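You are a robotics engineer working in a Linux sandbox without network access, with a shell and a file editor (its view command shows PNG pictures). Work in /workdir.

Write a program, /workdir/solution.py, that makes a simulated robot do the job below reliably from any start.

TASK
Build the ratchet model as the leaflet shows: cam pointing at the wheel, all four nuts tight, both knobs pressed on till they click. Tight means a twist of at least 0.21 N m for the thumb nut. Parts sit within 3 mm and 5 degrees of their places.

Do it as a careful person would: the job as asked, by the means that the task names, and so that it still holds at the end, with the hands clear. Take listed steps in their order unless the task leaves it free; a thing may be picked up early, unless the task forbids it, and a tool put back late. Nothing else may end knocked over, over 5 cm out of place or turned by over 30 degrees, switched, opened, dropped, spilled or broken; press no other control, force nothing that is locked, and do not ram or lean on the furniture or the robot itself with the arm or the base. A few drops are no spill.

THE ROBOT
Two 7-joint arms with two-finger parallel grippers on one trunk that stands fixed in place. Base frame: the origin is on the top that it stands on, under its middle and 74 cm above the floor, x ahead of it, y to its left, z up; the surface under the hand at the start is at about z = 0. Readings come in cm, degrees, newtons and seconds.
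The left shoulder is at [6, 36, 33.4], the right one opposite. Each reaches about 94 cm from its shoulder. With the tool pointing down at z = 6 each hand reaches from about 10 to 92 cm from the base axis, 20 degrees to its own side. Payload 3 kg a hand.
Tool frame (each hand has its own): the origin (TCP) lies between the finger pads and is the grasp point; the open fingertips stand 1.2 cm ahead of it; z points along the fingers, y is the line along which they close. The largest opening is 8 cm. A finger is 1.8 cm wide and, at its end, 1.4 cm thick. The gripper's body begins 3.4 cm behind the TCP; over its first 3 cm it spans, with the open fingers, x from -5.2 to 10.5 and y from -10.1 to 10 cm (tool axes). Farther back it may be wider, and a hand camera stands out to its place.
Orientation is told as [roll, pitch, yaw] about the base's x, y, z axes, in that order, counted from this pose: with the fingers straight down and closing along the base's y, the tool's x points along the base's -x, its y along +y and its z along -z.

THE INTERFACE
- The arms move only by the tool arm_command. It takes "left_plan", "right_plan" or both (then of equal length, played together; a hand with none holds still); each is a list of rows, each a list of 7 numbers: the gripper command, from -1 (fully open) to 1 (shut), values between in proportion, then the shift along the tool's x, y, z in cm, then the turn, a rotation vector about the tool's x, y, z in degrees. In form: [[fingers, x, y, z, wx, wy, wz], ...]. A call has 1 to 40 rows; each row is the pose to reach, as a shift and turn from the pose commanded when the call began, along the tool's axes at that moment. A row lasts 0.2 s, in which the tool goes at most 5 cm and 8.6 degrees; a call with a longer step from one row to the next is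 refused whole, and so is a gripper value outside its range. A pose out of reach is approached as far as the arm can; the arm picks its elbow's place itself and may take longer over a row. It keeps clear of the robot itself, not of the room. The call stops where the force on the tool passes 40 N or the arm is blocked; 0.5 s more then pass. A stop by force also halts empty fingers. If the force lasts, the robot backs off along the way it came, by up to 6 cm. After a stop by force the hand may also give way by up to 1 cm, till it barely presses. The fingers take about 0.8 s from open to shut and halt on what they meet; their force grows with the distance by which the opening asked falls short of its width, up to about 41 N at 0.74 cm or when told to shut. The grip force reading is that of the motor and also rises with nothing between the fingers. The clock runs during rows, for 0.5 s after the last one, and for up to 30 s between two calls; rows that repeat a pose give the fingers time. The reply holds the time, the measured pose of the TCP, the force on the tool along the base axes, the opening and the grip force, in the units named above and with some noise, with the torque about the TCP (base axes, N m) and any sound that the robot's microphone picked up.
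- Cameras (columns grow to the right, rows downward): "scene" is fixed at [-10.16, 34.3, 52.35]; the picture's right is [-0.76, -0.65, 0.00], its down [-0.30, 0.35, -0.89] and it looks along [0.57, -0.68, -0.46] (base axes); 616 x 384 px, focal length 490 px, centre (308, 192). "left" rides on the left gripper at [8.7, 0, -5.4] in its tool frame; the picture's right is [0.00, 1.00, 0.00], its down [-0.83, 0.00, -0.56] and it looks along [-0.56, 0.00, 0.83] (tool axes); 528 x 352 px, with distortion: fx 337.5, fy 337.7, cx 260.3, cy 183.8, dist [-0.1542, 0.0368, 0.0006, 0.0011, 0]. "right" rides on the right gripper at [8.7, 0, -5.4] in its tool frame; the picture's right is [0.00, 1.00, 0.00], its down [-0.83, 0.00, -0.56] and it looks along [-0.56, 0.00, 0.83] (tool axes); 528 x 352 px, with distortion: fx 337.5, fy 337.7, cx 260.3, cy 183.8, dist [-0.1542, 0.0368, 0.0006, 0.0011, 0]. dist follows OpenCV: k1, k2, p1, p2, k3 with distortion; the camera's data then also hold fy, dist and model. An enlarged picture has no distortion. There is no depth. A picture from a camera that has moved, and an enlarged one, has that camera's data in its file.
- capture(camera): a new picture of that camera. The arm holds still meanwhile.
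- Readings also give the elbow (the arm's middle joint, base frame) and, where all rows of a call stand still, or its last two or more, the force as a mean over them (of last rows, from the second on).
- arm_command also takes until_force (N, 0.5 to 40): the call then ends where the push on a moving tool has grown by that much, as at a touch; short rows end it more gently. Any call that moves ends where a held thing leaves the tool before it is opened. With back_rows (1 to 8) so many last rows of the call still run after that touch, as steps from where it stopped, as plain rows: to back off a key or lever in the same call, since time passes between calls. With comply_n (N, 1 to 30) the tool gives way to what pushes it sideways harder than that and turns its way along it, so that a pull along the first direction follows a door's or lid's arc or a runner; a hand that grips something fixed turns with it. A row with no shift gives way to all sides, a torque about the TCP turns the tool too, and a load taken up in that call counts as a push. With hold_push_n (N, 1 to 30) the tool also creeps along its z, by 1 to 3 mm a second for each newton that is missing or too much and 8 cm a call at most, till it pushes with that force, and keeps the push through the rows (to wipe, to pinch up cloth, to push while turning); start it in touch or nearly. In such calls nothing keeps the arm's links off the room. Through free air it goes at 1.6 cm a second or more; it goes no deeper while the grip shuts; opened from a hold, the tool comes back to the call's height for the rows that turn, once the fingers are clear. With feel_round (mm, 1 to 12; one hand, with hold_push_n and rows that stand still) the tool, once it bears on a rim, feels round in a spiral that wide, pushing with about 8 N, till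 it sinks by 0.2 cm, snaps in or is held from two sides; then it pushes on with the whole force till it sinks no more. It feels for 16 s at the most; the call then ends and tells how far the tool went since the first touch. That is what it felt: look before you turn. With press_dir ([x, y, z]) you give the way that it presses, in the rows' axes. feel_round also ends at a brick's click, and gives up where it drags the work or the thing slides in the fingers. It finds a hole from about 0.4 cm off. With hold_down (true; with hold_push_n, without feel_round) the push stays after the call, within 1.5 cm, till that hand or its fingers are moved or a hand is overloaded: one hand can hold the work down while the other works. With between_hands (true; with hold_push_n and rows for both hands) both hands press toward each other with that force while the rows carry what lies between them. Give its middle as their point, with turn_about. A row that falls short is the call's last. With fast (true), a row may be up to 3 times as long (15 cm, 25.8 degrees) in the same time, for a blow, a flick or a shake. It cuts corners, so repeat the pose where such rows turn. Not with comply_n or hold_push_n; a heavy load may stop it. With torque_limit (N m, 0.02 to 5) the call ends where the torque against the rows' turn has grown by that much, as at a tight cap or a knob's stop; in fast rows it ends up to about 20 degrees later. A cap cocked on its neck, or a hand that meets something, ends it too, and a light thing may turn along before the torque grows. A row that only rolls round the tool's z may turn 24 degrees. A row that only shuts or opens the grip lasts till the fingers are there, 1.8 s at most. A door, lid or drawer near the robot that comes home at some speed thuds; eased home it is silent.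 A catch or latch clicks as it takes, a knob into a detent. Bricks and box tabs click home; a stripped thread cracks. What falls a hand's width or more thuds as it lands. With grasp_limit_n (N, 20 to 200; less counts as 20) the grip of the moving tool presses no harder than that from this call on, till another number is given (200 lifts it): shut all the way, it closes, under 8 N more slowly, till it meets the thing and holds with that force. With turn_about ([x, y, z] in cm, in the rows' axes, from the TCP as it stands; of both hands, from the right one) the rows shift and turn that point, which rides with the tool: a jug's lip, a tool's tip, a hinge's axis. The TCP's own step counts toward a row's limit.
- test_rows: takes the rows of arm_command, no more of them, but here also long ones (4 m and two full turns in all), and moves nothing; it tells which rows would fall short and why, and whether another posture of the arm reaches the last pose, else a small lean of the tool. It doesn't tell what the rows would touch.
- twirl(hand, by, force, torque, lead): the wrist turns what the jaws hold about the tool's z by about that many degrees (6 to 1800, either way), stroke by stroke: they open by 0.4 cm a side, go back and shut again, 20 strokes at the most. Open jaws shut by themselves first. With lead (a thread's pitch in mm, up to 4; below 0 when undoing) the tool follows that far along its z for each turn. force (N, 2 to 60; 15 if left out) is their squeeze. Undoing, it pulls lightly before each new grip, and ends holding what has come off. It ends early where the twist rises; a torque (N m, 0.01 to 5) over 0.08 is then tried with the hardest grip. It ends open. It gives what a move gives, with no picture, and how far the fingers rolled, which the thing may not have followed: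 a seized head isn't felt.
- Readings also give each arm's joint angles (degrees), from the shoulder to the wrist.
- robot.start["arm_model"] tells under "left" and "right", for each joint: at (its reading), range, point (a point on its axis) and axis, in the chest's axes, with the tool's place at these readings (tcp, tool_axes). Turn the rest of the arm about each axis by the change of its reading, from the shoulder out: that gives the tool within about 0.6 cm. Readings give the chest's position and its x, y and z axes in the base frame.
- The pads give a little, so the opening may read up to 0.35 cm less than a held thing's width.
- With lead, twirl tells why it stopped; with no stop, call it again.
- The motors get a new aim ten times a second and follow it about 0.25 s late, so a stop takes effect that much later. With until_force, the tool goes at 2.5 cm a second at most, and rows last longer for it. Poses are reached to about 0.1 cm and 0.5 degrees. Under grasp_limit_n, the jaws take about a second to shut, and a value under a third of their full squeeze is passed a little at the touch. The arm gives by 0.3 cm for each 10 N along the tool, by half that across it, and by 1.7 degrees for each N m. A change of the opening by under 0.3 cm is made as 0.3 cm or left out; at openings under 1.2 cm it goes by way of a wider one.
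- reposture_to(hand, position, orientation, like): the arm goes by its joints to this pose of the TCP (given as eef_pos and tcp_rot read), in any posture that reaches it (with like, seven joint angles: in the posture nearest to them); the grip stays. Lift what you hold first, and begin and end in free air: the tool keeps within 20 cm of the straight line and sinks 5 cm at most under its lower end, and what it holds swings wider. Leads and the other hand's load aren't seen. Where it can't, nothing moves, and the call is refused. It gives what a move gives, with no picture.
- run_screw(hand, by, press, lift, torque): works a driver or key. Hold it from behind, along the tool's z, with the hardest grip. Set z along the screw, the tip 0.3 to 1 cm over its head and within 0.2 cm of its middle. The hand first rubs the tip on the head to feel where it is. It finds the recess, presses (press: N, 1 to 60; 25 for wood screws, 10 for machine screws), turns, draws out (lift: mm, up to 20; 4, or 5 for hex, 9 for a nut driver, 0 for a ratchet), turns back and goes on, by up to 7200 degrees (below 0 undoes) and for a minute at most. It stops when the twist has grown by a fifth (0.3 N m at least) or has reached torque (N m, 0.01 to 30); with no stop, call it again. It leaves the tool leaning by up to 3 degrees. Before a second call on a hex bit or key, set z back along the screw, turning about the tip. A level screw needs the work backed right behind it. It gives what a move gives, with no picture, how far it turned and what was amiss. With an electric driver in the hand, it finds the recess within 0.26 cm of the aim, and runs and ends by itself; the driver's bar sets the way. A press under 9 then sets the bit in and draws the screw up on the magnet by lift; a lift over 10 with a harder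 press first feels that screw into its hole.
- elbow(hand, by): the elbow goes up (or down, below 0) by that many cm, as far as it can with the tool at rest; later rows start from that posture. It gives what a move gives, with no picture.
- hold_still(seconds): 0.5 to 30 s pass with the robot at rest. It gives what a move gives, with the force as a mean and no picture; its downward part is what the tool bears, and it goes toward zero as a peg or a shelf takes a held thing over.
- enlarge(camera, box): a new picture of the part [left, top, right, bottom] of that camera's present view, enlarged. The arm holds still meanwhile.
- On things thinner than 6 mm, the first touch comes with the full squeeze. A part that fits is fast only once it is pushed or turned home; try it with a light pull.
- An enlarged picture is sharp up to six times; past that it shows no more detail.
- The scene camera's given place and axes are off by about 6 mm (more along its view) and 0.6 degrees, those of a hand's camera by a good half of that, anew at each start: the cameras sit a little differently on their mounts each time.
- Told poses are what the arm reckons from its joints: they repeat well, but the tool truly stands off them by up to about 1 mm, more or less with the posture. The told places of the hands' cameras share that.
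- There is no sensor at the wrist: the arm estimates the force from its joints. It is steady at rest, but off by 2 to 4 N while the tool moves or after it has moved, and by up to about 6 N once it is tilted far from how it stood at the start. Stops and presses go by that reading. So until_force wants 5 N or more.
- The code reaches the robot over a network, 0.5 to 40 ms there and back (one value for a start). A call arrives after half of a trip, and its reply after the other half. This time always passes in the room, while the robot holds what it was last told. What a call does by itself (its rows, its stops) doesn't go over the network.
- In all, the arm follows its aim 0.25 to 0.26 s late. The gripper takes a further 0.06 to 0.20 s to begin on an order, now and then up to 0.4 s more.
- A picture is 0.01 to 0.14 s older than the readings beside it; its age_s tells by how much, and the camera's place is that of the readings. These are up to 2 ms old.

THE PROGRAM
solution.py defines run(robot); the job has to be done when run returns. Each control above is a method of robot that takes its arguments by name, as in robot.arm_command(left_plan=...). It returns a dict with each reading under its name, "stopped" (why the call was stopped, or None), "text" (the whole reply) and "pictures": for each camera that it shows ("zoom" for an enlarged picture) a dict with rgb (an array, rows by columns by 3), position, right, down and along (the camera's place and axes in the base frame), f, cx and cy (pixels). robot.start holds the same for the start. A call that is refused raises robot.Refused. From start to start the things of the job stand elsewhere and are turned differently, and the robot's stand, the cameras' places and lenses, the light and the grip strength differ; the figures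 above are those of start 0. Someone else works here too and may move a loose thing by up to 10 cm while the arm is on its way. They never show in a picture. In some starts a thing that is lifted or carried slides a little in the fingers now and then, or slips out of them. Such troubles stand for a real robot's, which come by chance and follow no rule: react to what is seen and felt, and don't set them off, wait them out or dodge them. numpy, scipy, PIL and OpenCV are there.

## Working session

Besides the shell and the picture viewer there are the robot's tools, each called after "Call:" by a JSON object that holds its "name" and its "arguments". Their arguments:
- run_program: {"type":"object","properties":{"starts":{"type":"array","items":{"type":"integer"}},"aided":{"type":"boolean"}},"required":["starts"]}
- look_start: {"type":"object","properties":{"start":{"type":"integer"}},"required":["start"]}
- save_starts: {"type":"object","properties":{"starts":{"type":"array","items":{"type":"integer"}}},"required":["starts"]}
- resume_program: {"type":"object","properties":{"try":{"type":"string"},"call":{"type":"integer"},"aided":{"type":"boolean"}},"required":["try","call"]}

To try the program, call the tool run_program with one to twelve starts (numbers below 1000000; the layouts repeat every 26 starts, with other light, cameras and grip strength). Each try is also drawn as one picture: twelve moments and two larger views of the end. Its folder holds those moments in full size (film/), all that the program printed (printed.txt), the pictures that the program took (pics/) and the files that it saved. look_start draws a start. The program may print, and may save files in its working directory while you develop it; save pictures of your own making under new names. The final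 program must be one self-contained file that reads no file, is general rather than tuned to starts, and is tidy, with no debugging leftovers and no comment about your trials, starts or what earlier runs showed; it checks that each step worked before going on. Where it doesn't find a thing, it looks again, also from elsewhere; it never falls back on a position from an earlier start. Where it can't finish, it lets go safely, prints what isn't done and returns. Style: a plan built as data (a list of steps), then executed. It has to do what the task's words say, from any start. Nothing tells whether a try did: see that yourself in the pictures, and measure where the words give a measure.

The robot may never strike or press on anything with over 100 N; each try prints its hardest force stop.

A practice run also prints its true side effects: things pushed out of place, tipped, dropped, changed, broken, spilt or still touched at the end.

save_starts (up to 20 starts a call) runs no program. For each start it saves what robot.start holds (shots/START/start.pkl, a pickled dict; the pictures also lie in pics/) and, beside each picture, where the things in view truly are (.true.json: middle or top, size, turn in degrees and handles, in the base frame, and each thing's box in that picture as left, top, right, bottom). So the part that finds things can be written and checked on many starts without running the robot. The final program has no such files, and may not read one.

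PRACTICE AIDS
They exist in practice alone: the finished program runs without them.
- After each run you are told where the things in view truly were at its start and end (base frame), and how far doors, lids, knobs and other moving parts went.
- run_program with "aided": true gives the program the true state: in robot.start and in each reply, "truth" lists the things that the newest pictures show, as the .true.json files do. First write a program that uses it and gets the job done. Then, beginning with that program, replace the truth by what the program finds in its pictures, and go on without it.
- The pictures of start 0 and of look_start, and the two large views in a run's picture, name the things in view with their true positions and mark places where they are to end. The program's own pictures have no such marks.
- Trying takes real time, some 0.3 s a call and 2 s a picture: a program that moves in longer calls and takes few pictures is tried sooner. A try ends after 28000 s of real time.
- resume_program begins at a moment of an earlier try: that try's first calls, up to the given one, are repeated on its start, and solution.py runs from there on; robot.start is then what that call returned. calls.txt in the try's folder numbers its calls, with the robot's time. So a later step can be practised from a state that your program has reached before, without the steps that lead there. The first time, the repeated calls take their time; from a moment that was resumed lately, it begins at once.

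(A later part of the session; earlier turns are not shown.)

Call:
{"name": "run_program", "arguments": {"starts": [13,11,3,21]}}

```text
start 13: the program ran to its end; ended at 1358 s after 642 calls; force stops 0; side effects: none; picture: runs/062_start13/film.png
truly, at the start (base frame, cm): ratchet model base middle [30.9, -40.0, 3.7], turned 22.0 degrees; wide bronze bush middle [28.3, -4.7, 0.5], turned 44.0 degrees; toothed ratchet wheel middle [27.3, -17.7, 2.5], turned -106.0 degrees; green model pawl middle [14.0, -63.4, 1.1], turned -28.0 degrees; red model pawl middle [15.5, -75.2, 1.1], turned -95.0 degrees; yellow selector cam middle [14.4, -16.3, 2.9], turned -24.0 degrees; black spring block middle [53.0, -72.8, 1.1], turned 136.0 degrees; black spring block middle [12.2, -51.6, 1.1], turned 54.0 degrees; cover spacer middle [49.7, -29.4, 1.9], turned -15.0 degrees; cover spacer middle [39.2, -61.5, 1.9], turned -103.0 degrees; cover spacer middle [26.5, -59.1, 1.9], turned 79.0 degrees; cover spacer middle [41.5, -57.6, 1.9], turned -109.0 degrees; clear model cover middle [42.1, -13.0, 1.2], turned -86.0 degrees; thumb nut middle [31.6, -55.8, 0.8], turned 96.0 degrees; thumb nut middle [44.9, -61.9, 0.8], turned -173.0 degrees; thumb nut middle [31.3, -63.6, 0.8], turned -70.0 degrees
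truly, at the end (base frame, cm): ratchet model base middle [30.9, -40.0, 3.7], turned 22.0 degrees; wide bronze bush middle [28.3, -4.7, 0.5], turned 44.0 degrees; toothed ratchet wheel middle [20.8, -24.5, 2.5], turned -105.0 degrees; green model pawl middle [14.0, -63.4, 1.1], turned -28.0 degrees; yellow selector cam middle [14.4, -16.2, 2.9], turned -23.0 degrees; black spring block middle [53.0, -72.8, 1.1], turned 136.0 degrees; black spring block middle [12.2, -51.6, 1.1], turned 54.0 degrees; cover spacer middle [49.7, -29.4, 1.9], turned -15.0 degrees; cover spacer middle [39.2, -61.5, 1.9], turned -103.0 degrees; cover spacer middle [26.5, -59.1, 1.9], turned 79.0 degrees; cover spacer middle [41.5, -57.6, 1.9], turned -109.0 degrees; clear model cover middle [42.1, -13.0, 1.2], turned -86.0 degrees; thumb nut middle [31.6, -55.8, 0.8], turned 96.0 degrees; thumb nut middle [44.9, -61.9, 0.8], turned -173.0 degrees; thumb nut middle [31.3, -63.6, 0.8], turned -70.0 degrees; thumb nut middle [45.7, -74.9, 0.8], turned -41.0 degrees
134

start 11: the program ran to its end; ended at 1416 s after 648 calls; force stops 0; side effects: none; picture: runs/062_start11/film.png
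truly, at the start (base frame, cm): ratchet model base middle [32.5, -17.0, 3.7], turned -90.0 degrees; wide bronze bush middle [18.1, -31.5, 0.5], turned -69.0 degrees; toothed ratchet wheel middle [16.4, -8.5, 2.5], turned -53.0 degrees; green model pawl middle [18.9, -48.9, 1.1], turned 111.0 degrees; red model pawl middle [35.7, -45.9, 1.1], turned 12.0 degrees; yellow selector cam middle [14.5, 15.2, 2.9], turned -45.0 degrees; black spring block middle [34.3, -53.0, 1.1], turned -86.0 degrees; black spring block middle [18.5, -26.1, 1.1], turned -112.0 degrees; cover spacer middle [14.2, -19.8, 1.9], turned 128.0 degrees; cover spacer middle [23.3, -37.4, 1.9], turned 91.0 degrees; cover spacer middle [43.6, -21.6, 1.9], turned -67.0 degrees; cover spacer middle [25.9, -44.4, 1.9], turned -167.0 degrees; clear model cover middle [36.4, 8.8, 1.2], turned -92.0 degrees; thumb nut middle [30.0, -34.7, 0.8], turned -118.0 degrees; thumb nut middle [47.4, -40.4, 0.8], turned -60.0 degrees; thumb nut middle [37.4, -37.0, 0.8], turned -110.0 degrees
truly, at the end (base frame, cm): ratchet model base middle [32.5, -17.0, 3.7], turned -90.0 degrees; wide bronze bush middle [18.1, -31.5, 0.5], turned -69.0 degrees; toothed ratchet wheel middle [16.4, -8.5, 2.5], turned -53.0 degrees; green model pawl middle [18.9, -48.9, 1.1], turned 111.0 degrees; red model pawl middle [35.7, -45.9, 1.1], turned 12.0 degrees; yellow selector cam middle [14.5, 15.2, 2.9], turned -45.0 degrees; black spring block middle [34.3, -53.0, 1.1], turned -86.0 degrees; black spring block middle [18.5, -26.1, 1.1], turned -112.0 degrees; cover spacer middle [14.2, -19.8, 1.9], turned 128.0 degrees; cover spacer middle [23.3, -37.4, 1.9], turned 91.0 degrees; cover spacer middle [43.6, -21.6, 1.9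], turned -67.0 degrees; cover spacer middle [25.9, -44.4, 1.9], turned -167.0 degrees; thumb nut middle [30.0, -34.7, 0.8], turned -118.0 degrees; thumb nut middle [47.4, -40.4, 0.8], turned -60.0 degrees; thumb nut middle [37.4, -37.0, 0.8], turned -110.0 degrees; big purple knob middle [45.5, -8.7, 1.6], turned -160.0 degrees
138

start 3: the program ran to its end; ended at 1341 s after 622 calls; force stops 0; side effects: none; picture: runs/062_start3/film.png
truly, at the start (base frame, cm): ratchet model base middle [20.2, -15.2, 3.7], turned 79.0 degrees; wide bronze bush middle [16.4, 7.9, 0.5], turned -19.0 degrees; toothed ratchet wheel middle [24.5, 4.6, 2.5], turned -82.0 degrees; green model pawl middle [18.3, -44.6, 1.1], turned 122.0 degrees; red model pawl middle [32.4, -59.4, 1.1], turned 23.0 degrees; yellow selector cam middle [26.8, 14.3, 2.9], turned -147.0 degrees; black spring block middle [50.5, -47.8, 1.1], turned 176.0 degrees; cover spacer middle [24.5, -33.4, 1.9], turned 79.0 degrees; cover spacer middle [37.4, -24.4, 1.9], turned 142.0 degrees; cover spacer middle [35.7, -35.2, 1.9], turned -161.0 degrees; cover spacer middle [43.1, -25.5, 1.9], turned 43.0 degrees; clear model cover middle [40.0, -1.6, 1.2], turned -93.0 degrees; thumb nut middle [43.5, -30.5, 0.8], turned -13.0 degrees; thumb nut middle [43.7, -39.3, 0.8], turned -18.0 degrees; thumb nut middle [26.8, -52.1, 0.8], turned -127.0 degrees; thumb nut middle [39.8, -53.1, 0.8], turned -118.0 degrees
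truly, at the end (base frame, cm): ratchet model base middle [20.2, -15.2, 3.7], turned 79.0 degrees; wide bronze bush middle [16.4, 7.9, 0.5], turned -19.0 degrees; toothed ratchet wheel middle [24.5, 4.6, 2.5], turned -82.0 degrees; green model pawl middle [18.3, -44.6, 1.1], turned 122.0 degrees; yellow selector cam middle [26.8, 14.3, 2.9], turned -147.0 degrees; black spring block middle [12.0, -47.0, 1.1], turned 112.0 degrees; black spring block middle [50.5, -47.8, 1.1], turned 176.0 degrees; cover spacer middle [24.5, -33.4, 1.9], turned 79.0 degrees; cover spacer middle [37.4, -24.4, 1.9], turned 142.0 degrees; cover spacer middle [35.7, -35.2, 1.9], turned -161.0 degrees; cover spacer middle [43.1, -25.5, 1.9], turned 43.0 degrees; clear model cover middle [40.0, -1.6, 1.2], turned -93.0 degrees; thumb nut middle [43.5, -30.5, 0.8], turned -13.0 degrees; thumb nut middle [43.7, -39.3, 0.8], turned -18.0 degrees; thumb nut middle [26.8, -52.1, 0.8], turned -127.0 degrees; thumb nut middle [39.8, -53.1, 0.8], turned -118.0 degrees
141

start 21: the program ran to its end; ended at 1449 s after 668 calls; force stops 0; side effects: none; picture: runs/062_start21/film.png
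truly, at the start (base frame, cm): ratchet model base middle [31.0, -42.9, 3.7], turned -89.0 degrees; wide bronze bush middle [26.7, -25.1, 0.5], turned -84.0 degrees; toothed ratchet wheel middle [17.4, -18.3, 2.5], turned -89.0 degrees; green model pawl middle [26.9, -76.2, 1.1], turned -74.0 degrees; red model pawl middle [24.6, -65.0, 1.1], turned 54.0 degrees; yellow selector cam middle [24.5, -8.9, 2.9], turned 69.0 degrees; black spring block middle [11.3, -49.2, 1.1], turned 43.0 degrees; black spring block middle [44.8, -71.0, 1.1], turned -151.0 degrees; cover spacer middle [56.0, -72.7, 1.9], turned -37.0 degrees; cover spacer middle [11.3, -58.8, 1.9], turned 134.0 degrees; cover spacer middle [41.2, -79.2, 1.9], turned -93.0 degrees; cover spacer middle [65.2, -75.1, 1.9], turned 69.0 degrees; clear model cover middle [42.6, -17.2, 1.2], turned -93.0 degrees; thumb nut middle [42.4, -46.9, 0.8], turned 21.0 degrees; thumb nut middle [36.8, -61.3, 0.8], turned 43.0 degrees; thumb nut middle [44.6, -65.5, 0.8], turned 46.0 degrees
truly, at the end (base frame, cm): ratchet model base middle [31.0, -42.9, 3.7], turned -89.0 degrees; wide bronze bush middle [26.7, -25.1, 0.5], turned -84.0 degrees; toothed ratchet wheel middle [17.4, -18.3, 2.5], turned -89.0 degrees; red model pawl middle [24.6, -65.0, 1.1], turned 54.0 degrees; yellow selector cam middle [24.5, -8.9, 2.9], turned 69.0 degrees; black spring block middle [44.8, -71.0, 1.1], turned -151.0 degrees; cover spacer middle [56.0, -72.7, 1.9], turned -37.0 degrees; cover spacer middle [11.3, -58.8, 1.9], turned 134.0 degrees; cover spacer middle [65.2, -75.1, 1.9], turned 69.0 degrees; clear model cover middle [42.6, -17.2, 1.2], turned -93.0 degrees; thumb nut middle [42.4, -46.9, 0.8], turned 21.0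 degrees; thumb nut middle [36.8, -61.3, 0.8], turned 43.0 degrees; thumb nut middle [44.6, -65.5, 0.8], turned 46.0 degrees; big purple knob middle [45.0, -41.3, 1.6], turned -80.0 degrees; small yellow knob middle [45.8, -58.3, 1.1], turned 108.0 degrees; model leaflet middle [62.4, -42.0, 13.3], turned -90.0 degrees
140
```

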